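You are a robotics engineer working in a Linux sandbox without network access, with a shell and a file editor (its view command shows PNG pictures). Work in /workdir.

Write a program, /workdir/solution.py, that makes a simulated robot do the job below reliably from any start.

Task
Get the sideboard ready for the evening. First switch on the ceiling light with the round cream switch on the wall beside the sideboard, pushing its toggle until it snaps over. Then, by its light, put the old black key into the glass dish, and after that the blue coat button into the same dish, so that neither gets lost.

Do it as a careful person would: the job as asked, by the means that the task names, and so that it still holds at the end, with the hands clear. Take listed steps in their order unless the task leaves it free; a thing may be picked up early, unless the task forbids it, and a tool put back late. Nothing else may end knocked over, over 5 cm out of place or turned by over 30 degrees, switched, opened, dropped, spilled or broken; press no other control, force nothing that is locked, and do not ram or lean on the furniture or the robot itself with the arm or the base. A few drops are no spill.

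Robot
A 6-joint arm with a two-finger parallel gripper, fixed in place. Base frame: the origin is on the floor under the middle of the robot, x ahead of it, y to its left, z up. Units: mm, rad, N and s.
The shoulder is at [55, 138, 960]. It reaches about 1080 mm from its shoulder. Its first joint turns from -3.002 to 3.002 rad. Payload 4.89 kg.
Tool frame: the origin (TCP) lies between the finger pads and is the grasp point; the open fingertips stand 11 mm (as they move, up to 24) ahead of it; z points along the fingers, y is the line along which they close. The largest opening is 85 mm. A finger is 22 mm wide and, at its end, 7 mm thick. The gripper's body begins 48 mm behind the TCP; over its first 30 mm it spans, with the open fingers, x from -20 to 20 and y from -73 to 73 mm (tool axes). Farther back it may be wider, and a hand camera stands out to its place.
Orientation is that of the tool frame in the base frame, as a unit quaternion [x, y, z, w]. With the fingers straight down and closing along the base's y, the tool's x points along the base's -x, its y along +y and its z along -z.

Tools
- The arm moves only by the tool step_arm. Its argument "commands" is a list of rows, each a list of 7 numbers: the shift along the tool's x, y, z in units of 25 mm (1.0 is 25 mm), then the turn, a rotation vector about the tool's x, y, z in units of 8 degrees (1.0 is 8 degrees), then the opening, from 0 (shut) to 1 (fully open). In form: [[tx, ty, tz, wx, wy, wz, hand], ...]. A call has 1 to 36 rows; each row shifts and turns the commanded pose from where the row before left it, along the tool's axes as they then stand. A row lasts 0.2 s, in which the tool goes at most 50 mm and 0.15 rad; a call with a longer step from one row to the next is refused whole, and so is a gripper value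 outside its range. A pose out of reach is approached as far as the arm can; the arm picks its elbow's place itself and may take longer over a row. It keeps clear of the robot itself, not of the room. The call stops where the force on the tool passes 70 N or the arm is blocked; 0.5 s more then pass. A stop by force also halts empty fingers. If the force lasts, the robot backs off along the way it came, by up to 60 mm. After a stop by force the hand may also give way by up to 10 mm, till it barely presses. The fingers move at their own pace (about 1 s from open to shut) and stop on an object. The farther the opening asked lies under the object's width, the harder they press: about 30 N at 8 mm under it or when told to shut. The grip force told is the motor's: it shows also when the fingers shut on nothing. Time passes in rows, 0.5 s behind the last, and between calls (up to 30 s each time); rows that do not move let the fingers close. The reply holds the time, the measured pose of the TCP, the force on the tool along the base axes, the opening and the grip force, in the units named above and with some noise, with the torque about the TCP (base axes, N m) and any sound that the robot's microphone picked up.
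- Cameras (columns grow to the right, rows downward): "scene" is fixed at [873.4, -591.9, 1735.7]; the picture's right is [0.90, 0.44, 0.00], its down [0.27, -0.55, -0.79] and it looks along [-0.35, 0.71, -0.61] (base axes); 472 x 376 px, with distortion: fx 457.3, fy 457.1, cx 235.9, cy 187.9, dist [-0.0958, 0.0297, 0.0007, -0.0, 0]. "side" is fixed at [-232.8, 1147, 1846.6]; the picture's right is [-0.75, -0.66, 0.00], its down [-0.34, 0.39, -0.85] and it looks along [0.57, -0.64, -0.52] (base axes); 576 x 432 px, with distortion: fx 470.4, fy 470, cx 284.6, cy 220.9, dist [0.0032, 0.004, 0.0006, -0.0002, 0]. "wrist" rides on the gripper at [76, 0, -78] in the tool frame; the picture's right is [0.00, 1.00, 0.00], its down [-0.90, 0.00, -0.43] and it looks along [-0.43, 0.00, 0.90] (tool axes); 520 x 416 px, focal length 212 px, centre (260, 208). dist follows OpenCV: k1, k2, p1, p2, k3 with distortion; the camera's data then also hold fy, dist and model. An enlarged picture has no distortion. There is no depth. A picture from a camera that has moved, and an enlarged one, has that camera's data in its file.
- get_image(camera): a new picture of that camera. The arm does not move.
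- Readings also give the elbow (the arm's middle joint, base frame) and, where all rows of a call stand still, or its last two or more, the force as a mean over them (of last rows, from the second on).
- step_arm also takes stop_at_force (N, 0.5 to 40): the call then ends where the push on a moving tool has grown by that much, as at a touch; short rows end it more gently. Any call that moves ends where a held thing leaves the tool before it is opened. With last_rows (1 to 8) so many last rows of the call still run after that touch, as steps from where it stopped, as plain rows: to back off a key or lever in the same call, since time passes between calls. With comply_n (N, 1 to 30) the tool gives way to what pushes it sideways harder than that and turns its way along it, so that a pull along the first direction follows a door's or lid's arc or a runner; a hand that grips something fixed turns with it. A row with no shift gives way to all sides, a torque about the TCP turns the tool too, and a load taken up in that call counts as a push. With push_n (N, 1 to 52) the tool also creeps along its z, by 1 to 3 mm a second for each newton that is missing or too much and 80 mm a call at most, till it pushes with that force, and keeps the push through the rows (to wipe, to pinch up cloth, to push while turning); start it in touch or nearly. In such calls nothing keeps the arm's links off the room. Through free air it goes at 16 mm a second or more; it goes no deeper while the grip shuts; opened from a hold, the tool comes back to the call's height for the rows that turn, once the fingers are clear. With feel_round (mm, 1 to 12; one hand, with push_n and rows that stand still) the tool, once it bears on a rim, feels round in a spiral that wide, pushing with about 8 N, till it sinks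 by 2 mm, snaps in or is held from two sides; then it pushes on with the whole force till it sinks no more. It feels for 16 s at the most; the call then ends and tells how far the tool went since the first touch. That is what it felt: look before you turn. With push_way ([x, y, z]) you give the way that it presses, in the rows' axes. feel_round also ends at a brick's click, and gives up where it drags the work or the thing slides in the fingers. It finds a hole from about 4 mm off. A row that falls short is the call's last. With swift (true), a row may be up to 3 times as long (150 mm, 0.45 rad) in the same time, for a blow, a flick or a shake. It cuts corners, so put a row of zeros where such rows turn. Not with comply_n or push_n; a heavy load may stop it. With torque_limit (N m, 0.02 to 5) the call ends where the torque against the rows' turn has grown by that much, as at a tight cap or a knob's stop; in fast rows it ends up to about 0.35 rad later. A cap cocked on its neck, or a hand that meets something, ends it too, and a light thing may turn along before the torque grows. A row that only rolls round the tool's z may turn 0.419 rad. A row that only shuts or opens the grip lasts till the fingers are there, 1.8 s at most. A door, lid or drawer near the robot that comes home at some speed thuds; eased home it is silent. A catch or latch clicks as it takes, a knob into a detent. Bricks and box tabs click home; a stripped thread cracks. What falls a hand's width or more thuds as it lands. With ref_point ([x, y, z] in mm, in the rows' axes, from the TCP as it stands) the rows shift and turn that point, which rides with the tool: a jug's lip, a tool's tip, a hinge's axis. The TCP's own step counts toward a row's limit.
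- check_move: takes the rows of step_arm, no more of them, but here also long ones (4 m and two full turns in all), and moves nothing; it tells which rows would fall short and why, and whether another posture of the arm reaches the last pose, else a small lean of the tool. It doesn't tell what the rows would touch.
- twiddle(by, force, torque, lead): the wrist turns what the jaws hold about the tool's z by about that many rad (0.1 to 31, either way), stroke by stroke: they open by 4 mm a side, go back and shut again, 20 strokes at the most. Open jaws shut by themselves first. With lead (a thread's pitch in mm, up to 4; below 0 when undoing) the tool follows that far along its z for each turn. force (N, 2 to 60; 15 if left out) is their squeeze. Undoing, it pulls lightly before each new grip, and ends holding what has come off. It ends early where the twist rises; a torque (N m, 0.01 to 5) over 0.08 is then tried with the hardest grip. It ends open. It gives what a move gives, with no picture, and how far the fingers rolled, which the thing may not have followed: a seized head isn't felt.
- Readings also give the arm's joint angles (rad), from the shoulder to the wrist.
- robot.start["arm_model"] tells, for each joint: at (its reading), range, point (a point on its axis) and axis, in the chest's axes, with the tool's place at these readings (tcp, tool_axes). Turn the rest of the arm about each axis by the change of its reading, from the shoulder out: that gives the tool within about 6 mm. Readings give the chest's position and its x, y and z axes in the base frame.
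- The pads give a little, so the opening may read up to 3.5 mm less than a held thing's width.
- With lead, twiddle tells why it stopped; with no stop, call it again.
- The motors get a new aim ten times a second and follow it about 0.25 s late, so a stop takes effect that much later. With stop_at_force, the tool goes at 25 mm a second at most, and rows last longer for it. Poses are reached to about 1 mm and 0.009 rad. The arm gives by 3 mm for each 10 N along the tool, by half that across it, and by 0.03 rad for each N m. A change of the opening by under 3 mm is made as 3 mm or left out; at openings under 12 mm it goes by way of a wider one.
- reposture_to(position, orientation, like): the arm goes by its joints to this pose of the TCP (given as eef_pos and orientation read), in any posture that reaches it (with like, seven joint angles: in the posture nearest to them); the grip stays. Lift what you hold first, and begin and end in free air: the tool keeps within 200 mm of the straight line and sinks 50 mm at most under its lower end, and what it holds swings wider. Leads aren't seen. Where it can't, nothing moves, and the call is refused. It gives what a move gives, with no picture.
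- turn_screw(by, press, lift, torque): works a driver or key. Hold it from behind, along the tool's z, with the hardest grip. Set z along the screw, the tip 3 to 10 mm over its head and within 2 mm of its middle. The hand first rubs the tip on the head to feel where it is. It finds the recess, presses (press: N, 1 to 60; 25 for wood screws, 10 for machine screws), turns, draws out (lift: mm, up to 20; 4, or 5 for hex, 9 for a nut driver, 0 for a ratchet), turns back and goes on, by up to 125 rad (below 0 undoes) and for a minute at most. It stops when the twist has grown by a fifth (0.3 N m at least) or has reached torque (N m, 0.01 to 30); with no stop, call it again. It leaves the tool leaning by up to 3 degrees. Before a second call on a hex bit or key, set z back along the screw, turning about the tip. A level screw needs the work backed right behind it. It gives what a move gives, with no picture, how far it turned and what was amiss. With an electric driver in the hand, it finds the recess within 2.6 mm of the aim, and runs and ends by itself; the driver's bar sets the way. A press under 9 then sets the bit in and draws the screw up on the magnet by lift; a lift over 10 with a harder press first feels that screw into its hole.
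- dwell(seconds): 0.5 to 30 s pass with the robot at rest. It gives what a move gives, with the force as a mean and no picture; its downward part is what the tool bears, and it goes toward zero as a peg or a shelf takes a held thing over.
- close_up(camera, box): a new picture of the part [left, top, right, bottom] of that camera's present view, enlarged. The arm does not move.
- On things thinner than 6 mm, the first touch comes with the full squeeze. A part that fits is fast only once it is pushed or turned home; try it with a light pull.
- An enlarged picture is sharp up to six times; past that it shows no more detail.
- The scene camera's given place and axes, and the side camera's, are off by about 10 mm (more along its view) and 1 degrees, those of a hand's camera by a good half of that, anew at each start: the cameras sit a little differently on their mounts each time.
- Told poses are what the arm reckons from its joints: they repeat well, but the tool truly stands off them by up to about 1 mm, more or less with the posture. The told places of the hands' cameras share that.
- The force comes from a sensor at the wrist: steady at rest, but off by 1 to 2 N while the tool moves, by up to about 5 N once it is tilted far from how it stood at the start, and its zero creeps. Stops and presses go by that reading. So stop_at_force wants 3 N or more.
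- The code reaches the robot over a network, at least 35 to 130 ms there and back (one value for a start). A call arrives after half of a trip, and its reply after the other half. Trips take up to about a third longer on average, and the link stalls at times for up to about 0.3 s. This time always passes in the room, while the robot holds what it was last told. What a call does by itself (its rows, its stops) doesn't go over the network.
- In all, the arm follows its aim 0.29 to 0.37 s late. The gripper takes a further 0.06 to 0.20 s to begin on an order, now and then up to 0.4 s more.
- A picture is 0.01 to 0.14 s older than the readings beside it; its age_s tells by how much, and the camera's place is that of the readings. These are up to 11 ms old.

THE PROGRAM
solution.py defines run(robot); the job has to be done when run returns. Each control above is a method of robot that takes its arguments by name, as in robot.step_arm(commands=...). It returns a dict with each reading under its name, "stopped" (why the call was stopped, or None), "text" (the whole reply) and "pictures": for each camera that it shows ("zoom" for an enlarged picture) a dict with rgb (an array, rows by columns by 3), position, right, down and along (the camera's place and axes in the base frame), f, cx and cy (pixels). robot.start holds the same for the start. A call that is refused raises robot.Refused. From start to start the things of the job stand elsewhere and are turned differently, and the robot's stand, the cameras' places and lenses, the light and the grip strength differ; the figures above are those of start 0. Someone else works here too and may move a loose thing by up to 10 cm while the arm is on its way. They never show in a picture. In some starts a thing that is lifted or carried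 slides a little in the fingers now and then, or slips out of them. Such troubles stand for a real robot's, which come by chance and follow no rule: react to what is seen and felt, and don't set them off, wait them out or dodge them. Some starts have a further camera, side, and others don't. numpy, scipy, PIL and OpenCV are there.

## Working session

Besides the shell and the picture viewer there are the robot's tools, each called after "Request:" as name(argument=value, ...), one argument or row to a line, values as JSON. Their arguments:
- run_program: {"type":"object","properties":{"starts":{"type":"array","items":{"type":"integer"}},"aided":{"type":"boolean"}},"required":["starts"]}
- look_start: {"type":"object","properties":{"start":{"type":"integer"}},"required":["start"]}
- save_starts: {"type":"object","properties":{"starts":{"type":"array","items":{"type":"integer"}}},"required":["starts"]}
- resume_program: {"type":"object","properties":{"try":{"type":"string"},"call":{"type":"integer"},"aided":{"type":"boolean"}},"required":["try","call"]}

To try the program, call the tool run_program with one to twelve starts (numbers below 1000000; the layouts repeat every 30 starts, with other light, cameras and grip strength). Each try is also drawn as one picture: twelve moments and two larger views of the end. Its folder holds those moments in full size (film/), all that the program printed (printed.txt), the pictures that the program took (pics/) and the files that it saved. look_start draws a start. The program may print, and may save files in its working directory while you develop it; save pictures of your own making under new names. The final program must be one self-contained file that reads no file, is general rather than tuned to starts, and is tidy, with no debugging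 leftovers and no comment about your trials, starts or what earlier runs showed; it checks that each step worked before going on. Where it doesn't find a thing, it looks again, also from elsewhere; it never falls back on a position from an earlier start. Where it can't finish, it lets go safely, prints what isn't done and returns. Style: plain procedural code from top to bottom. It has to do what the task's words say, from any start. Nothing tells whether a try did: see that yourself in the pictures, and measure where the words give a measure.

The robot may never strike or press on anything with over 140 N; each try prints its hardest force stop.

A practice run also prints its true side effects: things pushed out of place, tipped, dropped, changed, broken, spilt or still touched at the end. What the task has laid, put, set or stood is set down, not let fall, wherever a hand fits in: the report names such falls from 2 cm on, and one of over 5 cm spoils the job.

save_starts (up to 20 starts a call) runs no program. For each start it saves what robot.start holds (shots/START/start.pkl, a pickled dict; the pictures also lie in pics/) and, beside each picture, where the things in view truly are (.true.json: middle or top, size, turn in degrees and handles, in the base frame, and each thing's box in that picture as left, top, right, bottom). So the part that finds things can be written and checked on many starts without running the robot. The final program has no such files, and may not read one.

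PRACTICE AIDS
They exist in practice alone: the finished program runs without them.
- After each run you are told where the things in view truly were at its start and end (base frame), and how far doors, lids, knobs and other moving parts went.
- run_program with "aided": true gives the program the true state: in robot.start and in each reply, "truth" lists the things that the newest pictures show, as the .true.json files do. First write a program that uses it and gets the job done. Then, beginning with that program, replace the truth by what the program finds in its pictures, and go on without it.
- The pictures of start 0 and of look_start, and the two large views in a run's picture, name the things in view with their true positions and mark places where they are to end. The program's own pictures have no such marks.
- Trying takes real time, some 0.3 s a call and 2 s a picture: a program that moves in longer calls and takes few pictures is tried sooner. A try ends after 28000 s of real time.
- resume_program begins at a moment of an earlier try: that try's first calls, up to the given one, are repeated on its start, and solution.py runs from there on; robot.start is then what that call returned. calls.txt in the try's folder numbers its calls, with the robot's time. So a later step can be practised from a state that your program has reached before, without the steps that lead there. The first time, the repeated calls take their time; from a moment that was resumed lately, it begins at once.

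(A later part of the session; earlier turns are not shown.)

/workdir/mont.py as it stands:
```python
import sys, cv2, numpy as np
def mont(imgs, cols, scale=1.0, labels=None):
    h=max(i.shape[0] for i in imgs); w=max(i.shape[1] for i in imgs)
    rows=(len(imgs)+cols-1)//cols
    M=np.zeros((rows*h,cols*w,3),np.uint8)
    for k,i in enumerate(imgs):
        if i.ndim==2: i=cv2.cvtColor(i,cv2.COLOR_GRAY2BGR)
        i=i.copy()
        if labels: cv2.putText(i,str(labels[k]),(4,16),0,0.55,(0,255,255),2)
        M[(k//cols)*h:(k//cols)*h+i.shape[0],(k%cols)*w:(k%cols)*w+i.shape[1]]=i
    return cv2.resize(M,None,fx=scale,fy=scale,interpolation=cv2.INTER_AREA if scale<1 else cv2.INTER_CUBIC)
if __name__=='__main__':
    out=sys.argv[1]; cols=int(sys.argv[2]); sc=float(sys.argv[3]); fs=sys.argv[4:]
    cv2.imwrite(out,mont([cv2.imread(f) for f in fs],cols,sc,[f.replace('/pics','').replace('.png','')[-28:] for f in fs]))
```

Request:
run_program(
  starts=[1040,1041,1042,1043,1044,1045,1046,1047,1048,1049],
)

```text
start 1040: the program ran to its end; ended at 192 s after 139 calls; force stops 0; side effects: none; picture: runs/043_start1040/film.png
truly, at the start (base frame, mm): kitchen light switch middle [834.0, -200.0, 1257.0], turned to 0.0 degrees (shut 0.0, open 48.0); old key middle [414.0, 628.0, 854.0], turned -83.0 degrees; glass dish middle [591.0, 263.0, 870.0], turned -119.0 degrees; coat button middle [632.0, 124.0, 852.0], turned -53.0 degrees; Graines drawer middle [770.0, 155.0, 1341.0], slid to 0.0 (shut 0.0, open 107.0); clay pot middle [790.0, 180.0, 1457.0], turned -90.0 degrees
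truly, at the end (base frame, mm): kitchen light switch middle [834.0, -200.0, 1243.0], turned to 48.0 degrees (shut 0.0, open 48.0); old key middle [591.0, 262.0, 877.0], turned -136.0 degrees; glass dish middle [591.0, 263.0, 870.0], turned -120.0 degrees; coat button middle [612.0, 245.0, 857.0], turned -71.0 degrees; book middle [634.0, 480.0, 858.0], turned -20.0 degrees; right sideboard drawer middle [579.0, 232.0, 721.0], slid to 0.0 (shut 0.0, open 274.0); Bouchons drawer middle [770.0, 305.0, 1341.0], slid to 0.0 (shut 0.0, open 107.0); Graines drawer middle [770.0, 155.0, 1341.0], slid to 0.0 (shut 0.0, open 107.0); Timbres drawer middle [770.0, 455.0, 1341.0], slid to 0.0 (shut 0.0, open 107.0); left sideboard drawer middle [578.0, 608.0, 721.0], slid to 0.0 (shut 0.0, open 274.0)
truly, parts that move: kitchen light switch turns from 0 (shut) to 48 (open) degrees: 0 at the start, 0 to 48 on the way, 48 at the end; Graines drawer slides from 0 (shut) to 107 (open) mm: 0 at the start, 0 to 0 on the way, 0 at the end; Bouchons drawer slides from 0 (shut) to 107 (open) mm: 0 at the start, 0 to 0 on the way, 0 at the end; right sideboard drawer slides from 0 (shut) to 274 (open) mm: 0 at the start, 0 to 0 on the way, 0 at the end; Timbres drawer slides from 0 (shut) to 107 (open) mm: 0 at the start, 0 to 0 on the way, 0 at the end; Boutons drawer slides from 0 (shut) to 107 (open) mm: 0 at the start, 0 to 0 on the way, 0 at the end; left sideboard drawer slides from 0 (shut) to 274 (open) mm: 0 at the start, 0 to 0 on the way, 0 at the end
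Trying again: the button is no longer where it was.
Done: the light is on, and the key and the button lie in the dish.

start 1041: the program ran to its end; ended at 152 s after 111 calls; force stops 0; side effects: none; picture: runs/043_start1041/film.png
truly, at the start (base frame, mm): kitchen light switch middle [784.0, -100.0, 1257.0], turned to 0.0 degrees (shut 0.0, open 48.0); old key middle [464.0, 813.0, 854.0], turned -121.0 degrees; glass dish middle [520.0, 388.0, 870.0], turned -90.0 degrees; coat button middle [504.0, 266.0, 852.0], turned -171.0 degrees; Graines drawer middle [720.0, 255.0, 1341.0], slid to 0.0 (shut 0.0, open 107.0); clay pot middle [740.0, 280.0, 1457.0], turned -90.0 degrees
truly, at the end (base frame, mm): kitchen light switch middle [784.0, -100.0, 1243.0], turned to 48.0 degrees (shut 0.0, open 48.0); old key middle [519.0, 389.0, 877.0], turned -141.0 degrees; glass dish middle [519.0, 388.0, 870.0], turned -89.0 degrees; coat button middle [503.0, 408.0, 857.0], turned -68.0 degrees; book middle [555.0, 548.0, 858.0], turned -20.0 degrees; right sideboard drawer middle [529.0, 332.0, 721.0], slid to 0.0 (shut 0.0, open 274.0); Bouchons drawer middle [720.0, 405.0, 1341.0], slid to 0.0 (shut 0.0, open 107.0); left sideboard drawer middle [529.0, 708.0, 721.0], slid to 0.0 (shut 0.0, open 274.0); Timbres drawer middle [720.0, 555.0, 1341.0], slid to 0.0 (shut 0.0, open 107.0); enamel jug middle [600.0, 850.0, 920.0], turned 180.0 degrees; Graines drawer middle [720.0, 255.0, 1341.0], slid to 0.0 (shut 0.0, open 107.0)
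truly, parts that move: kitchen light switch turns from 0 (shut) to 48 (open) degrees: 0 at the start, 0 to 48 on the way, 48 at the end; Graines drawer slides from 0 (shut) to 107 (open) mm: 0 at the start, 0 to 0 on the way, 0 at the end; Bouchons drawer slides from 0 (shut) to 107 (open) mm: 0 at the start, 0 to 0 on the way, 0 at the end; right sideboard drawer slides from 0 (shut) to 274 (open) mm: 0 at the start, 0 to 0 on the way, 0 at the end; Timbres drawer slides from 0 (shut) to 107 (open) mm: 0 at the start, 0 to 0 on the way, 0 at the end; Boutons drawer slides from 0 (shut) to 107 (open) mm: 0 at the start, 0 to 0 on the way, 0 at the end; left sideboard drawer slides from 0 (shut) to 274 (open) mm: 0 at the start, 0 to 0 on the way, 0 at the end
Done: the light is on, and the key and the button lie in the dish.

start 1042: the program ran to its end; ended at 203 s after 146 calls; force stops 0; side effects: none; picture: runs/043_start1042/film.png
truly, at the start (base frame, mm): kitchen light switch middle [884.0, -150.0, 1257.0], turned to 0.0 degrees (shut 0.0, open 48.0); old key middle [500.0, 783.0, 854.0], turned -111.0 degrees; glass dish middle [670.0, 374.0, 870.0], turned -76.0 degrees; coat button middle [672.0, 174.0, 852.0], turned 10.0 degrees
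truly, at the end (base frame, mm): kitchen light switch middle [884.0, -150.0, 1243.0], turned to 48.0 degrees (shut 0.0, open 48.0); old key middle [669.0, 375.0, 877.0], turned -144.0 degrees; glass dish middle [670.0, 374.0, 870.0], turned -76.0 degrees; coat button middle [685.0, 354.0, 857.0], turned -42.0 degrees; book middle [655.0, 572.0, 858.0], turned -20.0 degrees; right sideboard drawer middle [629.0, 282.0, 721.0], slid to 0.0 (shut 0.0, open 274.0); Bouchons drawer middle [820.0, 355.0, 1341.0], slid to 0.0 (shut 0.0, open 107.0); Timbres drawer middle [820.0, 505.0, 1341.0], slid to 0.0 (shut 0.0, open 107.0); left sideboard drawer middle [628.0, 658.0, 721.0], slid to 0.0 (shut 0.0, open 274.0); Graines drawer middle [820.0, 205.0, 1341.0], slid to 0.0 (shut 0.0, open 107.0); enamel jug middle [700.0, 800.0, 920.0], turned -180.0 degrees; Boutons drawer middle [820.0, 655.0, 1341.0], slid to 0.0 (shut 0.0, open 107.0)
truly, parts that move: kitchen light switch turns from 0 (shut) to 48 (open) degrees: 0 at the start, 0 to 48 on the way, 48 at the end; Graines drawer slides from 0 (shut) to 107 (open) mm: 0 at the start, 0 to 0 on the way, 0 at the end; Bouchons drawer slides from 0 (shut) to 107 (open) mm: 0 at the start, 0 to 0 on the way, 0 at the end; right sideboard drawer slides from 0 (shut) to 274 (open) mm: 0 at the start, 0 to 0 on the way, 0 at the end; Timbres drawer slides from 0 (shut) to 107 (open) mm: 0 at the start, 0 to 0 on the way, 0 at the end; Boutons drawer slides from 0 (shut) to 107 (open) mm: 0 at the start, 0 to 0 on the way, 0 at the end; left sideboard drawer slides from 0 (shut) to 274 (open) mm: 0 at the start, 0 to 0 on the way, 0 at the end
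Trying again: the button is no longer where it was.
Done: the light is on, and the key and the button lie in the dish.

start 1043: the program ran to its end; ended at 185 s after 139 calls; force stops 0; side effects: none; picture: runs/043_start1043/film.png
truly, at the start (base frame, mm): kitchen light switch middle [884.0, -200.0, 1257.0], turned to 0.0 degrees (shut 0.0, open 48.0); old key middle [556.0, 732.0, 854.0], turned -155.0 degrees; glass dish middle [620.0, 290.0, 870.0], turned -90.0 degrees; coat button middle [642.0, 178.0, 852.0], turned 70.0 degrees; Graines drawer middle [820.0, 155.0, 1341.0], slid to 0.0 (shut 0.0, open 107.0)
truly, at the end (base frame, mm): kitchen light switch middle [884.0, -200.0, 1243.0], turned to 48.0 degrees (shut 0.0, open 48.0); old key middle [620.0, 292.0, 877.0], turned -172.0 degrees; glass dish middle [620.0, 291.0, 870.0], turned -90.0 degrees; coat button middle [617.0, 318.0, 857.0], turned 150.0 degrees; book middle [655.0, 450.0, 858.0], turned -20.0 degrees; right sideboard drawer middle [629.0, 232.0, 721.0], slid to 0.0 (shut 0.0, open 274.0); Bouchons drawer middle [820.0, 305.0, 1341.0], slid to 0.0 (shut 0.0, open 107.0); Timbres drawer middle [820.0, 455.0, 1341.0], slid to 0.0 (shut 0.0, open 107.0); left sideboard drawer middle [628.0, 608.0, 721.0], slid to 0.0 (shut 0.0, open 274.0); enamel jug middle [700.0, 750.0, 920.0], turned -180.0 degrees; Graines drawer middle [820.0, 155.0, 1341.0], slid to 0.0 (shut 0.0, open 107.0); Boutons drawer middle [820.0, 605.0, 1341.0], slid to 0.0 (shut 0.0, open 107.0)
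truly, parts that move: kitchen light switch turns from 0 (shut) to 48 (open) degrees: 0 at the start, 0 to 48 on the way, 48 at the end; Graines drawer slides from 0 (shut) to 107 (open) mm: 0 at the start, 0 to 0 on the way, 0 at the end; Bouchons drawer slides from 0 (shut) to 107 (open) mm: 0 at the start, 0 to 0 on the way, 0 at the end; right sideboard drawer slides from 0 (shut) to 274 (open) mm: 0 at the start, 0 to 0 on the way, 0 at the end; Timbres drawer slides from 0 (shut) to 107 (open) mm: 0 at the start, 0 to 0 on the way, 0 at the end; Boutons drawer slides from 0 (shut) to 107 (open) mm: 0 at the start, 0 to 0 on the way, 0 at the end; left sideboard drawer slides from 0 (shut) to 274 (open) mm: 0 at the start, 0 to 0 on the way, 0 at the end
Trying again: the key is no longer where it was.
Done: the light is on, and the key and the button lie in the dish.

start 1044: the program ran to its end; ended at 191 s after 139 calls; force stops 0; side effects: none; picture: runs/043_start1044/film.png
truly, at the start (base frame, mm): kitchen light switch middle [834.0, -200.0, 1257.0], turned to 0.0 degrees (shut 0.0, open 48.0); old key middle [466.0, 731.0, 854.0], turned 70.0 degrees; glass dish middle [570.0, 356.0, 870.0], turned -90.0 degrees; coat button middle [595.0, 157.0, 852.0], turned 58.0 degrees
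truly, at the end (base frame, mm): kitchen light switch middle [834.0, -200.0, 1243.0], turned to 48.0 degrees (shut 0.0, open 48.0); old key middle [570.0, 357.0, 877.0], turned 40.0 degrees; glass dish middle [571.0, 356.0, 870.0], turned -89.0 degrees; coat button middle [591.0, 340.0, 857.0], turned -9.0 degrees; book middle [605.0, 516.0, 858.0], turned -20.0 degrees; right sideboard drawer middle [579.0, 232.0, 721.0], slid to 0.0 (shut 0.0, open 274.0); Bouchons drawer middle [770.0, 305.0, 1341.0], slid to 0.0 (shut 0.0, open 107.0); Timbres drawer middle [770.0, 455.0, 1341.0], slid to 0.0 (shut 0.0, open 107.0); left sideboard drawer middle [578.0, 608.0, 721.0], slid to 0.0 (shut 0.0, open 274.0); enamel jug middle [650.0, 750.0, 920.0], turned -180.0 degrees; Graines drawer middle [770.0, 155.0, 1341.0], slid to 0.0 (shut 0.0, open 107.0); Boutons drawer middle [770.0, 605.0, 1341.0], slid to 0.0 (shut 0.0, open 107.0)
truly, parts that move: kitchen light switch turns from 0 (shut) to 48 (open) degrees: 0 at the start, 0 to 48 on the way, 48 at the end; Graines drawer slides from 0 (shut) to 107 (open) mm: 0 at the start, 0 to 0 on the way, 0 at the end; Bouchons drawer slides from 0 (shut) to 107 (open) mm: 0 at the start, 0 to 0 on the way, 0 at the end; right sideboard drawer slides from 0 (shut) to 274 (open) mm: 0 at the start, 0 to 0 on the way, 0 at the end; Timbres drawer slides from 0 (shut) to 107 (open) mm: 0 at the start, 0 to 0 on the way, 0 at the end; Boutons drawer slides from 0 (shut) to 107 (open) mm: 0 at the start, 0 to 0 on the way, 0 at the end; left sideboard drawer slides from 0 (shut) to 274 (open) mm: 0 at the start, 0 to 0 on the way, 0 at the end
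Trying again: the key is no longer where it was.
Done: the light is on, and the key and the button lie in the dish.

start 1045: the program ran to its end; ended at 203 s after 139 calls; force stops 0; side effects: none; picture: runs/043_start1045/film.png
truly, at the start (base frame, mm): kitchen light switch middle [834.0, -100.0, 1257.0], turned to 0.0 degrees (shut 0.0, open 48.0); old key middle [464.0, 846.0, 854.0], turned 72.0 degrees; glass dish middle [632.0, 420.0, 870.0], turned -90.0 degrees; coat button middle [556.0, 231.0, 852.0], turned -105.0 degrees
truly, at the end (base frame, mm): kitchen light switch middle [834.0, -100.0, 1243.0], turned to 48.0 degrees (shut 0.0, open 48.0); old key middle [632.0, 420.0, 877.0], turned 38.0 degrees; glass dish middle [632.0, 420.0, 870.0], turned -90.0 degrees; coat button middle [647.0, 400.0, 857.0], turned 179.0 degrees; book middle [667.0, 580.0, 858.0], turned -20.0 degrees; Bouchons drawer middle [770.0, 405.0, 1341.0], slid to 0.0 (shut 0.0, open 107.0); Timbres drawer middle [770.0, 555.0, 1341.0], slid to 0.0 (shut 0.0, open 107.0); Graines drawer middle [770.0, 255.0, 1341.0], slid to 0.0 (shut 0.0, open 107.0); enamel jug middle [650.0, 850.0, 920.0], turned 180.0 degrees; Boutons drawer middle [770.0, 705.0, 1341.0], slid to 0.0 (shut 0.0, open 107.0)
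truly, parts that move: kitchen light switch turns from 0 (shut) to 48 (open) degrees: 0 at the start, 0 to 48 on the way, 48 at the end; Graines drawer slides from 0 (shut) to 107 (open) mm: 0 at the start, 0 to 0 on the way, 0 at the end; Bouchons drawer slides from 0 (shut) to 107 (open) mm: 0 at the start, 0 to 0 on the way, 0 at the end; Timbres drawer slides from 0 (shut) to 107 (open) mm: 0 at the start, 0 to 0 on the way, 0 at the end; Boutons drawer slides from 0 (shut) to 107 (open) mm: 0 at the start, 0 to 0 on the way, 0 at the end
Trying again: the key is no longer where it was.
Done: the light is on, and the key and the button lie in the dish.

start 1046: the program ran to its end; ended at 243 s after 173 calls; force stops 0; side effects: none; picture: runs/043_start1046/film.png
truly, at the start (base frame, mm): kitchen light switch middle [834.0, -100.0, 1257.0], turned to 0.0 degrees (shut 0.0, open 48.0); old key middle [445.0, 872.0, 854.0], turned -170.0 degrees; glass dish middle [580.0, 415.0, 870.0], turned 85.0 degrees; coat button middle [636.0, 258.0, 852.0], turned -130.0 degrees; Graines drawer middle [770.0, 255.0, 1341.0], slid to 0.0 (shut 0.0, open 107.0)
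truly, at the end (base frame, mm): kitchen light switch middle [834.0, -100.0, 1243.0], turned to 48.0 degrees (shut 0.0, open 48.0); old key middle [580.0, 416.0, 877.0], turned -176.0 degrees; glass dish middle [580.0, 415.0, 870.0], turned 85.0 degrees; coat button middle [579.0, 442.0, 857.0], turned -24.0 degrees; book middle [605.0, 622.0, 858.0], turned -20.0 degrees; right sideboard drawer middle [579.0, 332.0, 721.0], slid to 0.0 (shut 0.0, open 274.0); Timbres drawer middle [770.0, 555.0, 1341.0], slid to 0.0 (shut 0.0, open 107.0); left sideboard drawer middle [579.0, 708.0, 721.0], slid to 0.0 (shut 0.0, open 274.0); enamel jug middle [650.0, 850.0, 920.0], turned 180.0 degrees; Bouchons drawer middle [770.0, 405.0, 1341.0], slid to 0.0 (shut 0.0, open 107.0); Boutons drawer middle [770.0, 705.0, 1341.0], slid to 0.0 (shut 0.0, open 107.0); Graines drawer middle [770.0, 255.0, 1341.0], slid to 0.0 (shut 0.0, open 107.0)
truly, parts that move: kitchen light switch turns from 0 (shut) to 48 (open) degrees: 0 at the start, 0 to 48 on the way, 48 at the end; Graines drawer slides from 0 (shut) to 107 (open) mm: 0 at the start, 0 to 0 on the way, 0 at the end; Bouchons drawer slides from 0 (shut) to 107 (open) mm: 0 at the start, 0 to 0 on the way, 0 at the end; right sideboard drawer slides from 0 (shut) to 274 (open) mm: 0 at the start, 0 to 0 on the way, 0 at the end; Timbres drawer slides from 0 (shut) to 107 (open) mm: 0 at the start, 0 to 0 on the way, 0 at the end; Boutons drawer slides from 0 (shut) to 107 (open) mm: 0 at the start, 0 to 0 on the way, 0 at the end; left sideboard drawer slides from 0 (shut) to 274 (open) mm: 0 at the start, 0 to 0 on the way, 0 at the end
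Trying again: stopped in row 8: the held thing left the tool; the commanded pose is now the measured one.
Trying again: the button is no longer where it was.
Done: the light is on, and the key and the button lie in the dish.

start 1047: the program ran to its end; ended at 197 s after 139 calls; force stops 0; side effects: none; picture: runs/043_start1047/film.png
truly, at the start (base frame, mm): kitchen light switch middle [784.0, -150.0, 1257.0], turned to 0.0 degrees (shut 0.0, open 48.0); old key middle [388.0, 752.0, 854.0], turned -156.0 degrees; glass dish middle [545.0, 319.0, 870.0], turned -111.0 degrees; coat button middle [512.0, 172.0, 852.0], turned -99.0 degrees; Graines drawer middle [720.0, 205.0, 1341.0], slid to 0.0 (shut 0.0, open 107.0); clay pot middle [740.0, 230.0, 1457.0], turned -90.0 degrees; Bouchons drawer middle [720.0, 355.0, 1341.0], slid to 0.0 (shut 0.0, open 107.0)
truly, at the end (base frame, mm): kitchen light switch middle [784.0, -150.0, 1243.0], turned to 48.0 degrees (shut 0.0, open 48.0); old key middle [544.0, 320.0, 877.0], turned -168.0 degrees; glass dish middle [545.0, 319.0, 870.0], turned -111.0 degrees; coat button middle [543.0, 345.0, 857.0], turned 20.0 degrees; book middle [522.0, 530.0, 858.0], turned -20.0 degrees; Bouchons drawer middle [720.0, 355.0, 1341.0], slid to 0.0 (shut 0.0, open 107.0); Timbres drawer middle [720.0, 505.0, 1341.0], slid to 0.0 (shut 0.0, open 107.0); Graines drawer middle [720.0, 205.0, 1341.0], slid to 0.0 (shut 0.0, open 107.0); enamel jug middle [600.0, 800.0, 920.0], turned 180.0 degrees; Boutons drawer middle [720.0, 655.0, 1341.0], slid to 0.0 (shut 0.0, open 107.0)
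truly, parts that move: kitchen light switch turns from 0 (shut) to 48 (open) degrees: 0 at the start, 0 to 48 on the way, 48 at the end; Graines drawer slides from 0 (shut) to 107 (open) mm: 0 at the start, 0 to 0 on the way, 0 at the end; Bouchons drawer slides from 0 (shut) to 107 (open) mm: 0 at the start, 0 to 0 on the way, 0 at the end; Timbres drawer slides from 0 (shut) to 107 (open) mm: 0 at the start, 0 to 0 on the way, 0 at the end; Boutons drawer slides from 0 (shut) to 107 (open) mm: 0 at the start, 0 to 0 on the way, 0 at the end
Trying again: the button is no longer where it was.
Done: the light is on, and the key and the button lie in the dish.

start 1048: the program ran to its end; ended at 145 s after 111 calls; force stops 0; side effects: none; picture: runs/043_start1048/film.png
truly, at the start (base frame, mm): kitchen light switch middle [784.0, -200.0, 1257.0], turned to 0.0 degrees (shut 0.0, open 48.0); old key middle [383.0, 644.0, 854.0], turned 133.0 degrees; glass dish middle [528.0, 263.0, 870.0], turned 25.0 degrees; coat button middle [479.0, 123.0, 852.0], turned 45.0 degrees; Graines drawer middle [720.0, 155.0, 1341.0], slid to 0.0 (shut 0.0, open 107.0); clay pot middle [740.0, 180.0, 1457.0], turned -90.0 degrees
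truly, at the end (base frame, mm): kitchen light switch middle [784.0, -200.0, 1243.0], turned to 48.0 degrees (shut 0.0, open 48.0); old key middle [529.0, 264.0, 876.0], turned 64.0 degrees; glass dish middle [529.0, 264.0, 870.0], turned 25.0 degrees; coat button middle [550.0, 255.0, 857.0], turned 4.0 degrees; book middle [615.0, 480.0, 858.0], turned -20.0 degrees; Bouchons drawer middle [720.0, 305.0, 1341.0], slid to 0.0 (shut 0.0, open 107.0); Graines drawer middle [720.0, 155.0, 1341.0], slid to 0.0 (shut 0.0, open 107.0); Timbres drawer middle [720.0, 455.0, 1341.0], slid to 0.0 (shut 0.0, open 107.0)
truly, parts that move: kitchen light switch turns from 0 (shut) to 48 (open) degrees: 0 at the start, 0 to 48 on the way, 48 at the end; Graines drawer slides from 0 (shut) to 107 (open) mm: 0 at the start, 0 to 0 on the way, 0 at the end; Bouchons drawer slides from 0 (shut) to 107 (open) mm: 0 at the start, 0 to 0 on the way, 0 at the end; Timbres drawer slides from 0 (shut) to 107 (open) mm: 0 at the start, 0 to 0 on the way, 0 at the end; Boutons drawer slides from 0 (shut) to 107 (open) mm: 0 at the start, 0 to 0 on the way, 0 at the end
Done: the light is on, and the key and the button lie in the dish.

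start 1049: the program ran to its end; ended at 146 s after 111 calls; force stops 0; side effects: none; picture: runs/043_start1049/film.png
truly, at the start (base frame, mm): kitchen light switch middle [784.0, -100.0, 1257.0], turned to 0.0 degrees (shut 0.0, open 48.0); old key middle [382.0, 793.0, 854.0], turned -151.0 degrees; glass dish middle [520.0, 392.0, 870.0], turned -90.0 degrees; coat button middle [502.0, 263.0, 852.0], turned 101.0 degrees
truly, at the end (base frame, mm): kitchen light switch middle [784.0, -100.0, 1243.0], turned to 48.0 degrees (shut 0.0, open 48.0); old key middle [519.0, 395.0, 877.0], turned -159.0 degrees; glass dish middle [520.0, 394.0, 870.0], turned -91.0 degrees; coat button middle [514.0, 415.0, 857.0], turned -174.0 degrees; book middle [555.0, 552.0, 858.0], turned -20.0 degrees; right sideboard drawer middle [528.0, 332.0, 721.0], slid to 0.0 (shut 0.0, open 274.0); Bouchons drawer middle [720.0, 405.0, 1341.0], slid to 0.0 (shut 0.0, open 107.0); left sideboard drawer middle [528.0, 708.0, 721.0], slid to 0.0 (shut 0.0, open 274.0); Timbres drawer middle [720.0, 555.0, 1341.0], slid to 0.0 (shut 0.0, open 107.0); enamel jug middle [600.0, 850.0, 920.0], turned -180.0 degrees; Graines drawer middle [720.0, 255.0, 1341.0], slid to 0.0 (shut 0.0, open 107.0)
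truly, parts that move: kitchen light switch turns from 0 (shut) to 48 (open) degrees: 0 at the start, 0 to 48 on the way, 48 at the end; Graines drawer slides from 0 (shut) to 107 (open) mm: 0 at the start, 0 to 0 on the way, 0 at the end; Bouchons drawer slides from 0 (shut) to 107 (open) mm: 0 at the start, 0 to 0 on the way, 0 at the end; right sideboard drawer slides from 0 (shut) to 274 (open) mm: 0 at the start, 0 to 0 on the way, 0 at the end; Timbres drawer slides from 0 (shut) to 107 (open) mm: 0 at the start, 0 to 0 on the way, 0 at the end; Boutons drawer slides from 0 (shut) to 107 (open) mm: 0 at the start, 0 to 0 on the way, 0 at the end; left sideboard drawer slides from 0 (shut) to 274 (open) mm: 0 at the start, 0 to 0 on the way, 0 at the end
Done: the light is on, and the key and the button lie in the dish.
```

Request:
run_program(
  starts=[1050,1051,1052,1053,1054,1055,1056,1057,1058,1059],
)

```text
start 1050: the program ran to its end; ended at 191 s after 139 calls; force stops 0; side effects: none; picture: runs/044_start1050/film.png
truly, at the start (base frame, mm): kitchen light switch middle [884.0, -200.0, 1257.0], turned to 0.0 degrees (shut 0.0, open 48.0); old key middle [521.0, 690.0, 854.0], turned -97.0 degrees; glass dish middle [642.0, 303.0, 870.0], turned -77.0 degrees; coat button middle [580.0, 145.0, 852.0], turned 131.0 degrees
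truly, at the end (base frame, mm): kitchen light switch middle [884.0, -200.0, 1243.0], turned to 48.0 degrees (shut 0.0, open 48.0); old key middle [644.0, 303.0, 877.0], turned -138.0 degrees; glass dish middle [643.0, 303.0, 870.0], turned -75.0 degrees; coat button middle [659.0, 284.0, 857.0], turned 80.0 degrees; book middle [655.0, 532.0, 858.0], turned -20.0 degrees; right sideboard drawer middle [629.0, 232.0, 721.0], slid to 0.0 (shut 0.0, open 274.0); Bouchons drawer middle [820.0, 305.0, 1341.0], slid to 0.0 (shut 0.0, open 107.0); Timbres drawer middle [820.0, 455.0, 1341.0], slid to 0.0 (shut 0.0, open 107.0); Graines drawer middle [820.0, 155.0, 1341.0], slid to 0.0 (shut 0.0, open 107.0); left sideboard drawer middle [628.0, 608.0, 721.0], slid to 0.0 (shut 0.0, open 274.0); enamel jug middle [700.0, 750.0, 920.0], turned -180.0 degrees
truly, parts that move: kitchen light switch turns from 0 (shut) to 48 (open) degrees: 0 at the start, 0 to 48 on the way, 48 at the end; Graines drawer slides from 0 (shut) to 107 (open) mm: 0 at the start, 0 to 0 on the way, 0 at the end; Bouchons drawer slides from 0 (shut) to 107 (open) mm: 0 at the start, 0 to 0 on the way, 0 at the end; right sideboard drawer slides from 0 (shut) to 274 (open) mm: 0 at the start, 0 to 0 on the way, 0 at the end; Timbres drawer slides from 0 (shut) to 107 (open) mm: 0 at the start, 0 to 0 on the way, 0 at the end; Boutons drawer slides from 0 (shut) to 107 (open) mm: 0 at the start, 0 to 0 on the way, 0 at the end; left sideboard drawer slides from 0 (shut) to 274 (open) mm: 0 at the start, 0 to 0 on the way, 0 at the end
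Trying again: the key is no longer where it was.
Done: the light is on, and the key and the button lie in the dish.

start 1051: the program ran to its end; ended at 151 s after 111 calls; force stops 0; side effects: none; picture: runs/044_start1051/film.png
truly, at the start (base frame, mm): kitchen light switch middle [834.0, -150.0, 1257.0], turned to 0.0 degrees (shut 0.0, open 48.0); old key middle [472.0, 739.0, 854.0], turned -134.0 degrees; glass dish middle [542.0, 313.0, 870.0], turned -61.0 degrees; coat button middle [545.0, 183.0, 852.0], turned -66.0 degrees
truly, at the end (base frame, mm): kitchen light switch middle [834.0, -150.0, 1243.0], turned to 48.0 degrees (shut 0.0, open 48.0); old key middle [542.0, 314.0, 877.0], turned -155.0 degrees; glass dish middle [542.0, 314.0, 870.0], turned -62.0 degrees; coat button middle [535.0, 336.0, 857.0], turned 34.0 degrees; book middle [646.0, 530.0, 858.0], turned -20.0 degrees; Graines drawer middle [770.0, 205.0, 1341.0], slid to 0.0 (shut 0.0, open 107.0)
truly, parts that move: kitchen light switch turns from 0 (shut) to 48 (open) degrees: 0 at the start, 0 to 48 on the way, 48 at the end; Graines drawer slides from 0 (shut) to 107 (open) mm: 0 at the start, 0 to 0 on the way, 0 at the end
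Done: the light is on, and the key and the button lie in the dish.

start 1052: the program ran to its end; ended at 155 s after 111 calls; force stops 0; side effects: none; picture: runs/044_start1052/film.png
truly, at the start (base frame, mm): kitchen light switch middle [834.0, -150.0, 1257.0], turned to 0.0 degrees (shut 0.0, open 48.0); old key middle [505.0, 713.0, 854.0], turned 169.0 degrees; glass dish middle [593.0, 322.0, 870.0], turned -5.0 degrees; coat button middle [599.0, 180.0, 852.0], turned 114.0 degrees
truly, at the end (base frame, mm): kitchen light switch middle [834.0, -150.0, 1243.0], turned to 48.0 degrees (shut 0.0, open 48.0); old key middle [594.0, 323.0, 877.0], turned 176.0 degrees; glass dish middle [594.0, 323.0, 870.0], turned -6.0 degrees; coat button middle [591.0, 349.0, 857.0], turned -174.0 degrees; book middle [578.0, 530.0, 858.0], turned -20.0 degrees; right sideboard drawer middle [579.0, 282.0, 721.0], slid to 0.0 (shut 0.0, open 274.0); Bouchons drawer middle [770.0, 355.0, 1341.0], slid to 0.0 (shut 0.0, open 107.0); Timbres drawer middle [770.0, 505.0, 1341.0], slid to 0.0 (shut 0.0, open 107.0); left sideboard drawer middle [579.0, 658.0, 721.0], slid to 0.0 (shut 0.0, open 274.0); Graines drawer middle [770.0, 205.0, 1341.0], slid to 0.0 (shut 0.0, open 107.0); enamel jug middle [650.0, 800.0, 920.0], turned 180.0 degrees; Boutons drawer middle [770.0, 655.0, 1341.0], slid to 0.0 (shut 0.0, open 107.0)
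truly, parts that move: kitchen light switch turns from 0 (shut) to 48 (open) degrees: 0 at the start, 0 to 48 on the way, 48 at the end; Graines drawer slides from 0 (shut) to 107 (open) mm: 0 at the start, 0 to 0 on the way, 0 at the end; Bouchons drawer slides from 0 (shut) to 107 (open) mm: 0 at the start, 0 to 0 on the way, 0 at the end; right sideboard drawer slides from 0 (shut) to 274 (open) mm: 0 at the start, 0 to 0 on the way, 0 at the end; Timbres drawer slides from 0 (shut) to 107 (open) mm: 0 at the start, 0 to 0 on the way, 0 at the end; Boutons drawer slides from 0 (shut) to 107 (open) mm: 0 at the start, 0 to 0 on the way, 0 at the end; left sideboard drawer slides from 0 (shut) to 274 (open) mm: 0 at the start, 0 to 0 on the way, 0 at the end
Done: the light is on, and the key and the button lie in the dish.

start 1053: the program ran to its end; ended at 162 s after 121 calls; force stops 0; side effects: none; picture: runs/044_start1053/film.png
truly, at the start (base frame, mm): kitchen light switch middle [834.0, -100.0, 1257.0], turned to 0.0 degrees (shut 0.0, open 48.0); old key middle [412.0, 859.0, 854.0], turned 111.0 degrees; glass dish middle [603.0, 425.0, 870.0], turned -5.0 degrees; coat button middle [603.0, 246.0, 852.0], turned -121.0 degrees
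truly, at the end (base frame, mm): kitchen light switch middle [834.0, -100.0, 1243.0], turned to 48.0 degrees (shut 0.0, open 48.0); old key middle [603.0, 425.0, 876.0], turned 61.0 degrees; glass dish middle [604.0, 425.0, 870.0], turned -5.0 degrees; coat button middle [627.0, 412.0, 857.0], turned -178.0 degrees; book middle [605.0, 620.0, 858.0], turned -20.0 degrees; right sideboard drawer middle [578.0, 332.0, 721.0], slid to 0.0 (shut 0.0, open 274.0); Bouchons drawer middle [770.0, 405.0, 1341.0], slid to 0.0 (shut 0.0, open 107.0); Timbres drawer middle [770.0, 555.0, 1341.0], slid to 0.0 (shut 0.0, open 107.0); left sideboard drawer middle [578.0, 708.0, 721.0], slid to 0.0 (shut 0.0, open 274.0); Graines drawer middle [770.0, 255.0, 1341.0], slid to 0.0 (shut 0.0, open 107.0); enamel jug middle [650.0, 850.0, 920.0], turned -180.0 degrees; Boutons drawer middle [770.0, 705.0, 1341.0], slid to 0.0 (shut 0.0, open 107.0)
truly, parts that move: kitchen light switch turns from 0 (shut) to 48 (open) degrees: 0 at the start, 0 to 48 on the way, 48 at the end; Graines drawer slides from 0 (shut) to 107 (open) mm: 0 at the start, 0 to 0 on the way, 0 at the end; Bouchons drawer slides from 0 (shut) to 107 (open) mm: 0 at the start, 0 to 0 on the way, 0 at the end; right sideboard drawer slides from 0 (shut) to 274 (open) mm: 0 at the start, 0 to 0 on the way, 0 at the end; Timbres drawer slides from 0 (shut) to 107 (open) mm: 0 at the start, 0 to 0 on the way, 0 at the end; Boutons drawer slides from 0 (shut) to 107 (open) mm: 0 at the start, 0 to 0 on the way, 0 at the end; left sideboard drawer slides from 0 (shut) to 274 (open) mm: 0 at the start, 0 to 0 on the way, 0 at the end
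Done: the light is on, and the key and the button lie in the dish.

start 1054: the program ran to its end; ended at 155 s after 111 calls; force stops 0; side effects: none; picture: runs/044_start1054/film.png
truly, at the start (base frame, mm): kitchen light switch middle [834.0, -200.0, 1257.0], turned to 0.0 degrees (shut 0.0, open 48.0); old key middle [498.0, 700.0, 854.0], turned -16.0 degrees; glass dish middle [530.0, 244.0, 870.0], turned 81.0 degrees; coat button middle [603.0, 120.0, 852.0], turned 59.0 degrees; Graines drawer middle [770.0, 155.0, 1341.0], slid to 0.0 (shut 0.0, open 107.0); Bouchons drawer middle [770.0, 305.0, 1341.0], slid to 0.0 (shut 0.0, open 107.0); clay pot middle [790.0, 180.0, 1457.0], turned -90.0 degrees
truly, at the end (base frame, mm): kitchen light switch middle [834.0, -200.0, 1243.0], turned to 48.0 degrees (shut 0.0, open 48.0); old key middle [531.0, 245.0, 876.0], turned -10.0 degrees; glass dish middle [531.0, 245.0, 870.0], turned 80.0 degrees; coat button middle [534.0, 270.0, 857.0], turned 125.0 degrees; book middle [667.0, 480.0, 858.0], turned -20.0 degrees; right sideboard drawer middle [579.0, 232.0, 721.0], slid to 0.0 (shut 0.0, open 274.0); Bouchons drawer middle [770.0, 305.0, 1341.0], slid to 0.0 (shut 0.0, open 107.0); Timbres drawer middle [770.0, 455.0, 1341.0], slid to 0.0 (shut 0.0, open 107.0); left sideboard drawer middle [578.0, 608.0, 721.0], slid to 0.0 (shut 0.0, open 274.0); Graines drawer middle [770.0, 155.0, 1341.0], slid to 0.0 (shut 0.0, open 107.0)
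truly, parts that move: kitchen light switch turns from 0 (shut) to 48 (open) degrees: 0 at the start, 0 to 48 on the way, 48 at the end; Graines drawer slides from 0 (shut) to 107 (open) mm: 0 at the start, 0 to 0 on the way, 0 at the end; Bouchons drawer slides from 0 (shut) to 107 (open) mm: 0 at the start, 0 to 0 on the way, 0 at the end; right sideboard drawer slides from 0 (shut) to 274 (open) mm: 0 at the start, 0 to 0 on the way, 0 at the end; Timbres drawer slides from 0 (shut) to 107 (open) mm: 0 at the start, 0 to 0 on the way, 0 at the end; Boutons drawer slides from 0 (shut) to 107 (open) mm: 0 at the start, 0 to 0 on the way, 0 at the end; left sideboard drawer slides from 0 (shut) to 274 (open) mm: 0 at the start, 0 to 0 on the way, 0 at the end
Done: the light is on, and the key and the button lie in the dish.

start 1055: the program ran to its end; ended at 732 s after 500 calls; force stops 0; side effects: none; picture: runs/044_start1055/film.png
truly, at the start (base frame, mm): kitchen light switch middle [834.0, -200.0, 1257.0], turned to 0.0 degrees (shut 0.0, open 48.0); old key middle [430.0, 674.0, 854.0], turned -35.0 degrees; glass dish middle [600.0, 284.0, 870.0], turned -110.0 degrees; coat button middle [589.0, 131.0, 852.0], turned 42.0 degrees
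truly, at the end (base frame, mm): kitchen light switch middle [834.0, -200.0, 1243.0], turned to 48.0 degrees (shut 0.0, open 48.0); old key middle [600.0, 284.0, 877.0], turned -110.0 degrees; glass dish middle [600.0, 284.0, 870.0], turned -110.0 degrees; coat button middle [625.0, 275.0, 857.0], turned 9.0 degrees; book middle [605.0, 496.0, 858.0], turned -20.0 degrees; Bouchons drawer middle [770.0, 305.0, 1341.0], slid to 0.0 (shut 0.0, open 107.0); Graines drawer middle [770.0, 155.0, 1341.0], slid to 0.0 (shut 0.0, open 107.0); Timbres drawer middle [770.0, 455.0, 1341.0], slid to 0.0 (shut 0.0, open 107.0)
truly, parts that move: kitchen light switch turns from 0 (shut) to 48 (open) degrees: 0 at the start, 0 to 48 on the way, 48 at the end; Graines drawer slides from 0 (shut) to 107 (open) mm: 0 at the start, 0 to 0 on the way, 0 at the end; Bouchons drawer slides from 0 (shut) to 107 (open) mm: 0 at the start, 0 to 0 on the way, 0 at the end; Timbres drawer slides from 0 (shut) to 107 (open) mm: 0 at the start, 0 to 0 on the way, 0 at the end; Boutons drawer slides from 0 (shut) to 107 (open) mm: 0 at the start, 0 to 0 on the way, 0 at the end
Trying again: the key is not seen in the dish.
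Trying again: the button is not seen in the dish.
Trying again: the button is no longer where it was.
Trying again: the button was not found.
Trying again: the button was not found.
Trying again: the button was not found.
Trying again: the button was not found.
Trying again: the button was not found.
Trying again: the button was not found.
Trying again: the button had to be drawn clear first.
Done: the light is on, and the key and the button lie in the dish.

start 1056: the program ran to its end; ended at 151 s after 111 calls; force stops 0; side effects: none; picture: runs/044_start1056/film.png
truly, at the start (base frame, mm): kitchen light switch middle [834.0, -150.0, 1257.0], turned to 0.0 degrees (shut 0.0, open 48.0); old key middle [475.0, 755.0, 854.0], turned -91.0 degrees; glass dish middle [545.0, 329.0, 870.0], turned 8.0 degrees; coat button middle [564.0, 177.0, 852.0], turned 48.0 degrees
truly, at the end (base frame, mm): kitchen light switch middle [834.0, -150.0, 1243.0], turned to 48.0 degrees (shut 0.0, open 48.0); old key middle [546.0, 329.0, 877.0], turned -131.0 degrees; glass dish middle [546.0, 329.0, 870.0], turned 9.0 degrees; coat button middle [565.0, 312.0, 857.0], turned -18.0 degrees; book middle [605.0, 567.0, 858.0], turned -20.0 degrees; right sideboard drawer middle [579.0, 282.0, 721.0], slid to 0.0 (shut 0.0, open 274.0); Bouchons drawer middle [770.0, 355.0, 1341.0], slid to 0.0 (shut 0.0, open 107.0); Graines drawer middle [770.0, 205.0, 1341.0], slid to 0.0 (shut 0.0, open 107.0); Timbres drawer middle [770.0, 505.0, 1341.0], slid to 0.0 (shut 0.0, open 107.0); left sideboard drawer middle [578.0, 658.0, 721.0], slid to 0.0 (shut 0.0, open 274.0)
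truly, parts that move: kitchen light switch turns from 0 (shut) to 48 (open) degrees: 0 at the start, 0 to 48 on the way, 48 at the end; Graines drawer slides from 0 (shut) to 107 (open) mm: 0 at the start, 0 to 0 on the way, 0 at the end; Bouchons drawer slides from 0 (shut) to 107 (open) mm: 0 at the start, 0 to 0 on the way, 0 at the end; right sideboard drawer slides from 0 (shut) to 274 (open) mm: 0 at the start, 0 to 0 on the way, 0 at the end; Timbres drawer slides from 0 (shut) to 107 (open) mm: 0 at the start, 0 to 0 on the way, 0 at the end; Boutons drawer slides from 0 (shut) to 107 (open) mm: 0 at the start, 0 to 0 on the way, 0 at the end; left sideboard drawer slides from 0 (shut) to 274 (open) mm: 0 at the start, 0 to 0 on the way, 0 at the end
Done: the light is on, and the key and the button lie in the dish.

start 1057: the program ran to its end; ended at 152 s after 111 calls; force stops 0; side effects: none; picture: runs/044_start1057/film.png
truly, at the start (base frame, mm): kitchen light switch middle [784.0, -150.0, 1257.0], turned to 0.0 degrees (shut 0.0, open 48.0); old key middle [384.0, 791.0, 854.0], turned -45.0 degrees; glass dish middle [521.0, 371.0, 870.0], turned 11.0 degrees; coat button middle [534.0, 220.0, 852.0], turned -14.0 degrees
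truly, at the end (base frame, mm): kitchen light switch middle [784.0, -150.0, 1243.0], turned to 48.0 degrees (shut 0.0, open 48.0); old key middle [522.0, 372.0, 877.0], turned -107.0 degrees; glass dish middle [521.0, 372.0, 870.0], turned 11.0 degrees; coat button middle [548.0, 365.0, 857.0], turned -43.0 degrees; book middle [555.0, 570.0, 858.0], turned -20.0 degrees; Bouchons drawer middle [720.0, 355.0, 1341.0], slid to 0.0 (shut 0.0, open 107.0); Timbres drawer middle [720.0, 505.0, 1341.0], slid to 0.0 (shut 0.0, open 107.0); Graines drawer middle [720.0, 205.0, 1341.0], slid to 0.0 (shut 0.0, open 107.0); enamel jug middle [600.0, 800.0, 920.0], turned -180.0 degrees; Boutons drawer middle [720.0, 655.0, 1341.0], slid to 0.0 (shut 0.0, open 107.0)
truly, parts that move: kitchen light switch turns from 0 (shut) to 48 (open) degrees: 0 at the start, 0 to 48 on the way, 48 at the end; Graines drawer slides from 0 (shut) to 107 (open) mm: 0 at the start, 0 to 0 on the way, 0 at the end; Bouchons drawer slides from 0 (shut) to 107 (open) mm: 0 at the start, 0 to 0 on the way, 0 at the end; Timbres drawer slides from 0 (shut) to 107 (open) mm: 0 at the start, 0 to 0 on the way, 0 at the end; Boutons drawer slides from 0 (shut) to 107 (open) mm: 0 at the start, 0 to 0 on the way, 0 at the end
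Done: the light is on, and the key and the button lie in the dish.

start 1058: the program ran to its end; ended at 144 s after 111 calls; force stops 0; side effects: none; picture: runs/044_start1058/film.png
truly, at the start (base frame, mm): kitchen light switch middle [784.0, -150.0, 1257.0], turned to 0.0 degrees (shut 0.0, open 48.0); old key middle [434.0, 680.0, 854.0], turned -82.0 degrees; glass dish middle [586.0, 305.0, 870.0], turned 99.0 degrees; coat button middle [525.0, 196.0, 852.0], turned -64.0 degrees
truly, at the end (base frame, mm): kitchen light switch middle [784.0, -150.0, 1243.0], turned to 48.0 degrees (shut 0.0, open 48.0); old key middle [587.0, 304.0, 877.0], turned -132.0 degrees; glass dish middle [587.0, 304.0, 870.0], turned 98.0 degrees; coat button middle [604.0, 284.0, 857.0], turned -125.0 degrees; book middle [613.0, 530.0, 858.0], turned -20.0 degrees; Bouchons drawer middle [720.0, 355.0, 1341.0], slid to 0.0 (shut 0.0, open 107.0); Graines drawer middle [720.0, 205.0, 1341.0], slid to 0.0 (shut 0.0, open 107.0); Timbres drawer middle [720.0, 505.0, 1341.0], slid to 0.0 (shut 0.0, open 107.0)
truly, parts that move: kitchen light switch turns from 0 (shut) to 48 (open) degrees: 0 at the start, 0 to 48 on the way, 48 at the end; Graines drawer slides from 0 (shut) to 107 (open) mm: 0 at the start, 0 to 0 on the way, 0 at the end; Bouchons drawer slides from 0 (shut) to 107 (open) mm: 0 at the start, 0 to 0 on the way, 0 at the end; Timbres drawer slides from 0 (shut) to 107 (open) mm: 0 at the start, 0 to 0 on the way, 0 at the end; Boutons drawer slides from 0 (shut) to 107 (open) mm: 0 at the start, 0 to 0 on the way, 0 at the end
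Done: the light is on, and the key and the button lie in the dish.

start 1059: the program ran to its end; ended at 148 s after 111 calls; force stops 0; side effects: none; picture: runs/044_start1059/film.png
truly, at the start (base frame, mm): kitchen light switch middle [784.0, -150.0, 1257.0], turned to 0.0 degrees (shut 0.0, open 48.0); old key middle [459.0, 703.0, 854.0], turned -91.0 degrees; glass dish middle [566.0, 318.0, 870.0], turned 170.0 degrees; coat button middle [582.0, 187.0, 852.0], turned -98.0 degrees; Graines drawer middle [720.0, 205.0, 1341.0], slid to 0.0 (shut 0.0, open 107.0); clay pot middle [740.0, 230.0, 1457.0], turned -90.0 degrees; Bouchons drawer middle [720.0, 355.0, 1341.0], slid to 0.0 (shut 0.0, open 107.0)
truly, at the end (base frame, mm): kitchen light switch middle [784.0, -150.0, 1243.0], turned to 48.0 degrees (shut 0.0, open 48.0); old key middle [565.0, 317.0, 877.0], turned -134.0 degrees; glass dish middle [565.0, 317.0, 870.0], turned 169.0 degrees; coat button middle [582.0, 302.0, 857.0], turned -162.0 degrees; book middle [523.0, 530.0, 858.0], turned -20.0 degrees; right sideboard drawer middle [529.0, 282.0, 721.0], slid to 0.0 (shut 0.0, open 274.0); Bouchons drawer middle [720.0, 355.0, 1341.0], slid to 0.0 (shut 0.0, open 107.0); Graines drawer middle [720.0, 205.0, 1341.0], slid to 0.0 (shut 0.0, open 107.0); Timbres drawer middle [720.0, 505.0, 1341.0], slid to 0.0 (shut 0.0, open 107.0); left sideboard drawer middle [528.0, 658.0, 721.0], slid to 0.0 (shut 0.0, open 274.0)
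truly, parts that move: kitchen light switch turns from 0 (shut) to 48 (open) degrees: 0 at the start, 0 to 48 on the way, 48 at the end; Graines drawer slides from 0 (shut) to 107 (open) mm: 0 at the start, 0 to 0 on the way, 0 at the end; Bouchons drawer slides from 0 (shut) to 107 (open) mm: 0 at the start, 0 to 0 on the way, 0 at the end; right sideboard drawer slides from 0 (shut) to 274 (open) mm: 0 at the start, 0 to 0 on the way, 0 at the end; Timbres drawer slides from 0 (shut) to 107 (open) mm: 0 at the start, 0 to 0 on the way, 0 at the end; Boutons drawer slides from 0 (shut) to 107 (open) mm: 0 at the start, 0 to 0 on the way, 0 at the end; left sideboard drawer slides from 0 (shut) to 274 (open) mm: 0 at the start, 0 to 0 on the way, 0 at the end
Done: the light is on, and the key and the button lie in the dish.
```

View /workdir/runs/043_start1046/film.png

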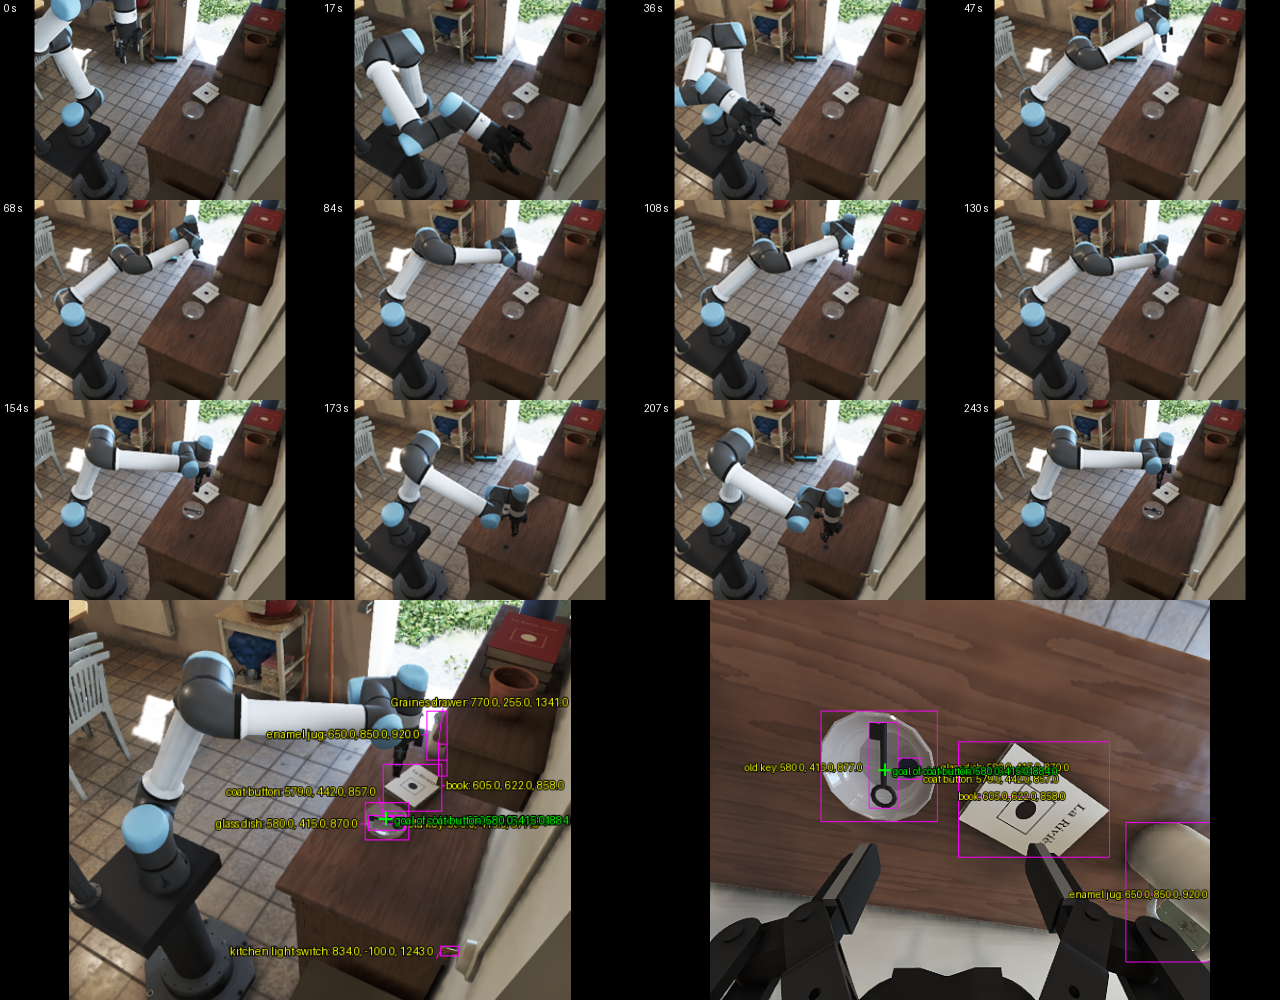

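```bash
cd /workdir; A=runs/044_start1055/pics; ls $A | grep wrist.png | cut -c1-3 | tr '\n' ' '; python - <<'E'
import glob,cv2
from mont import mont
fs=sorted(glob.glob('runs/044_start1055/pics/*_wrist.png'))[7:39]
cv2.imwrite('v/a.png',mont([cv2.imread(f) for f in fs],8,0.45,[f[-13:-10] for f in fs]))
E
```

```text
000 005 009 014 018 023 036 042 046 049 053 057 060 068 079 091 095 100 103 106 110 118 121 125 128 131 135 142 145 152 161 172 175 180 183 186 189 196 200 203 206 209 213 223 230 234 237 240 247 250 253 256 260 263 270 274 277 280 287 290 293 296 299 302 310 313 316 319 326 329 332 335 338 342 349 352 355 358 365 368 371 374 378 381 388 391 394 397 404 407 410 413 416 420 427 430 433 436 443 446 449 452 455 458 466 469 472 475 481 484 488 491 494 497 515 518 521 524 531 534 537 540 543 546 
```

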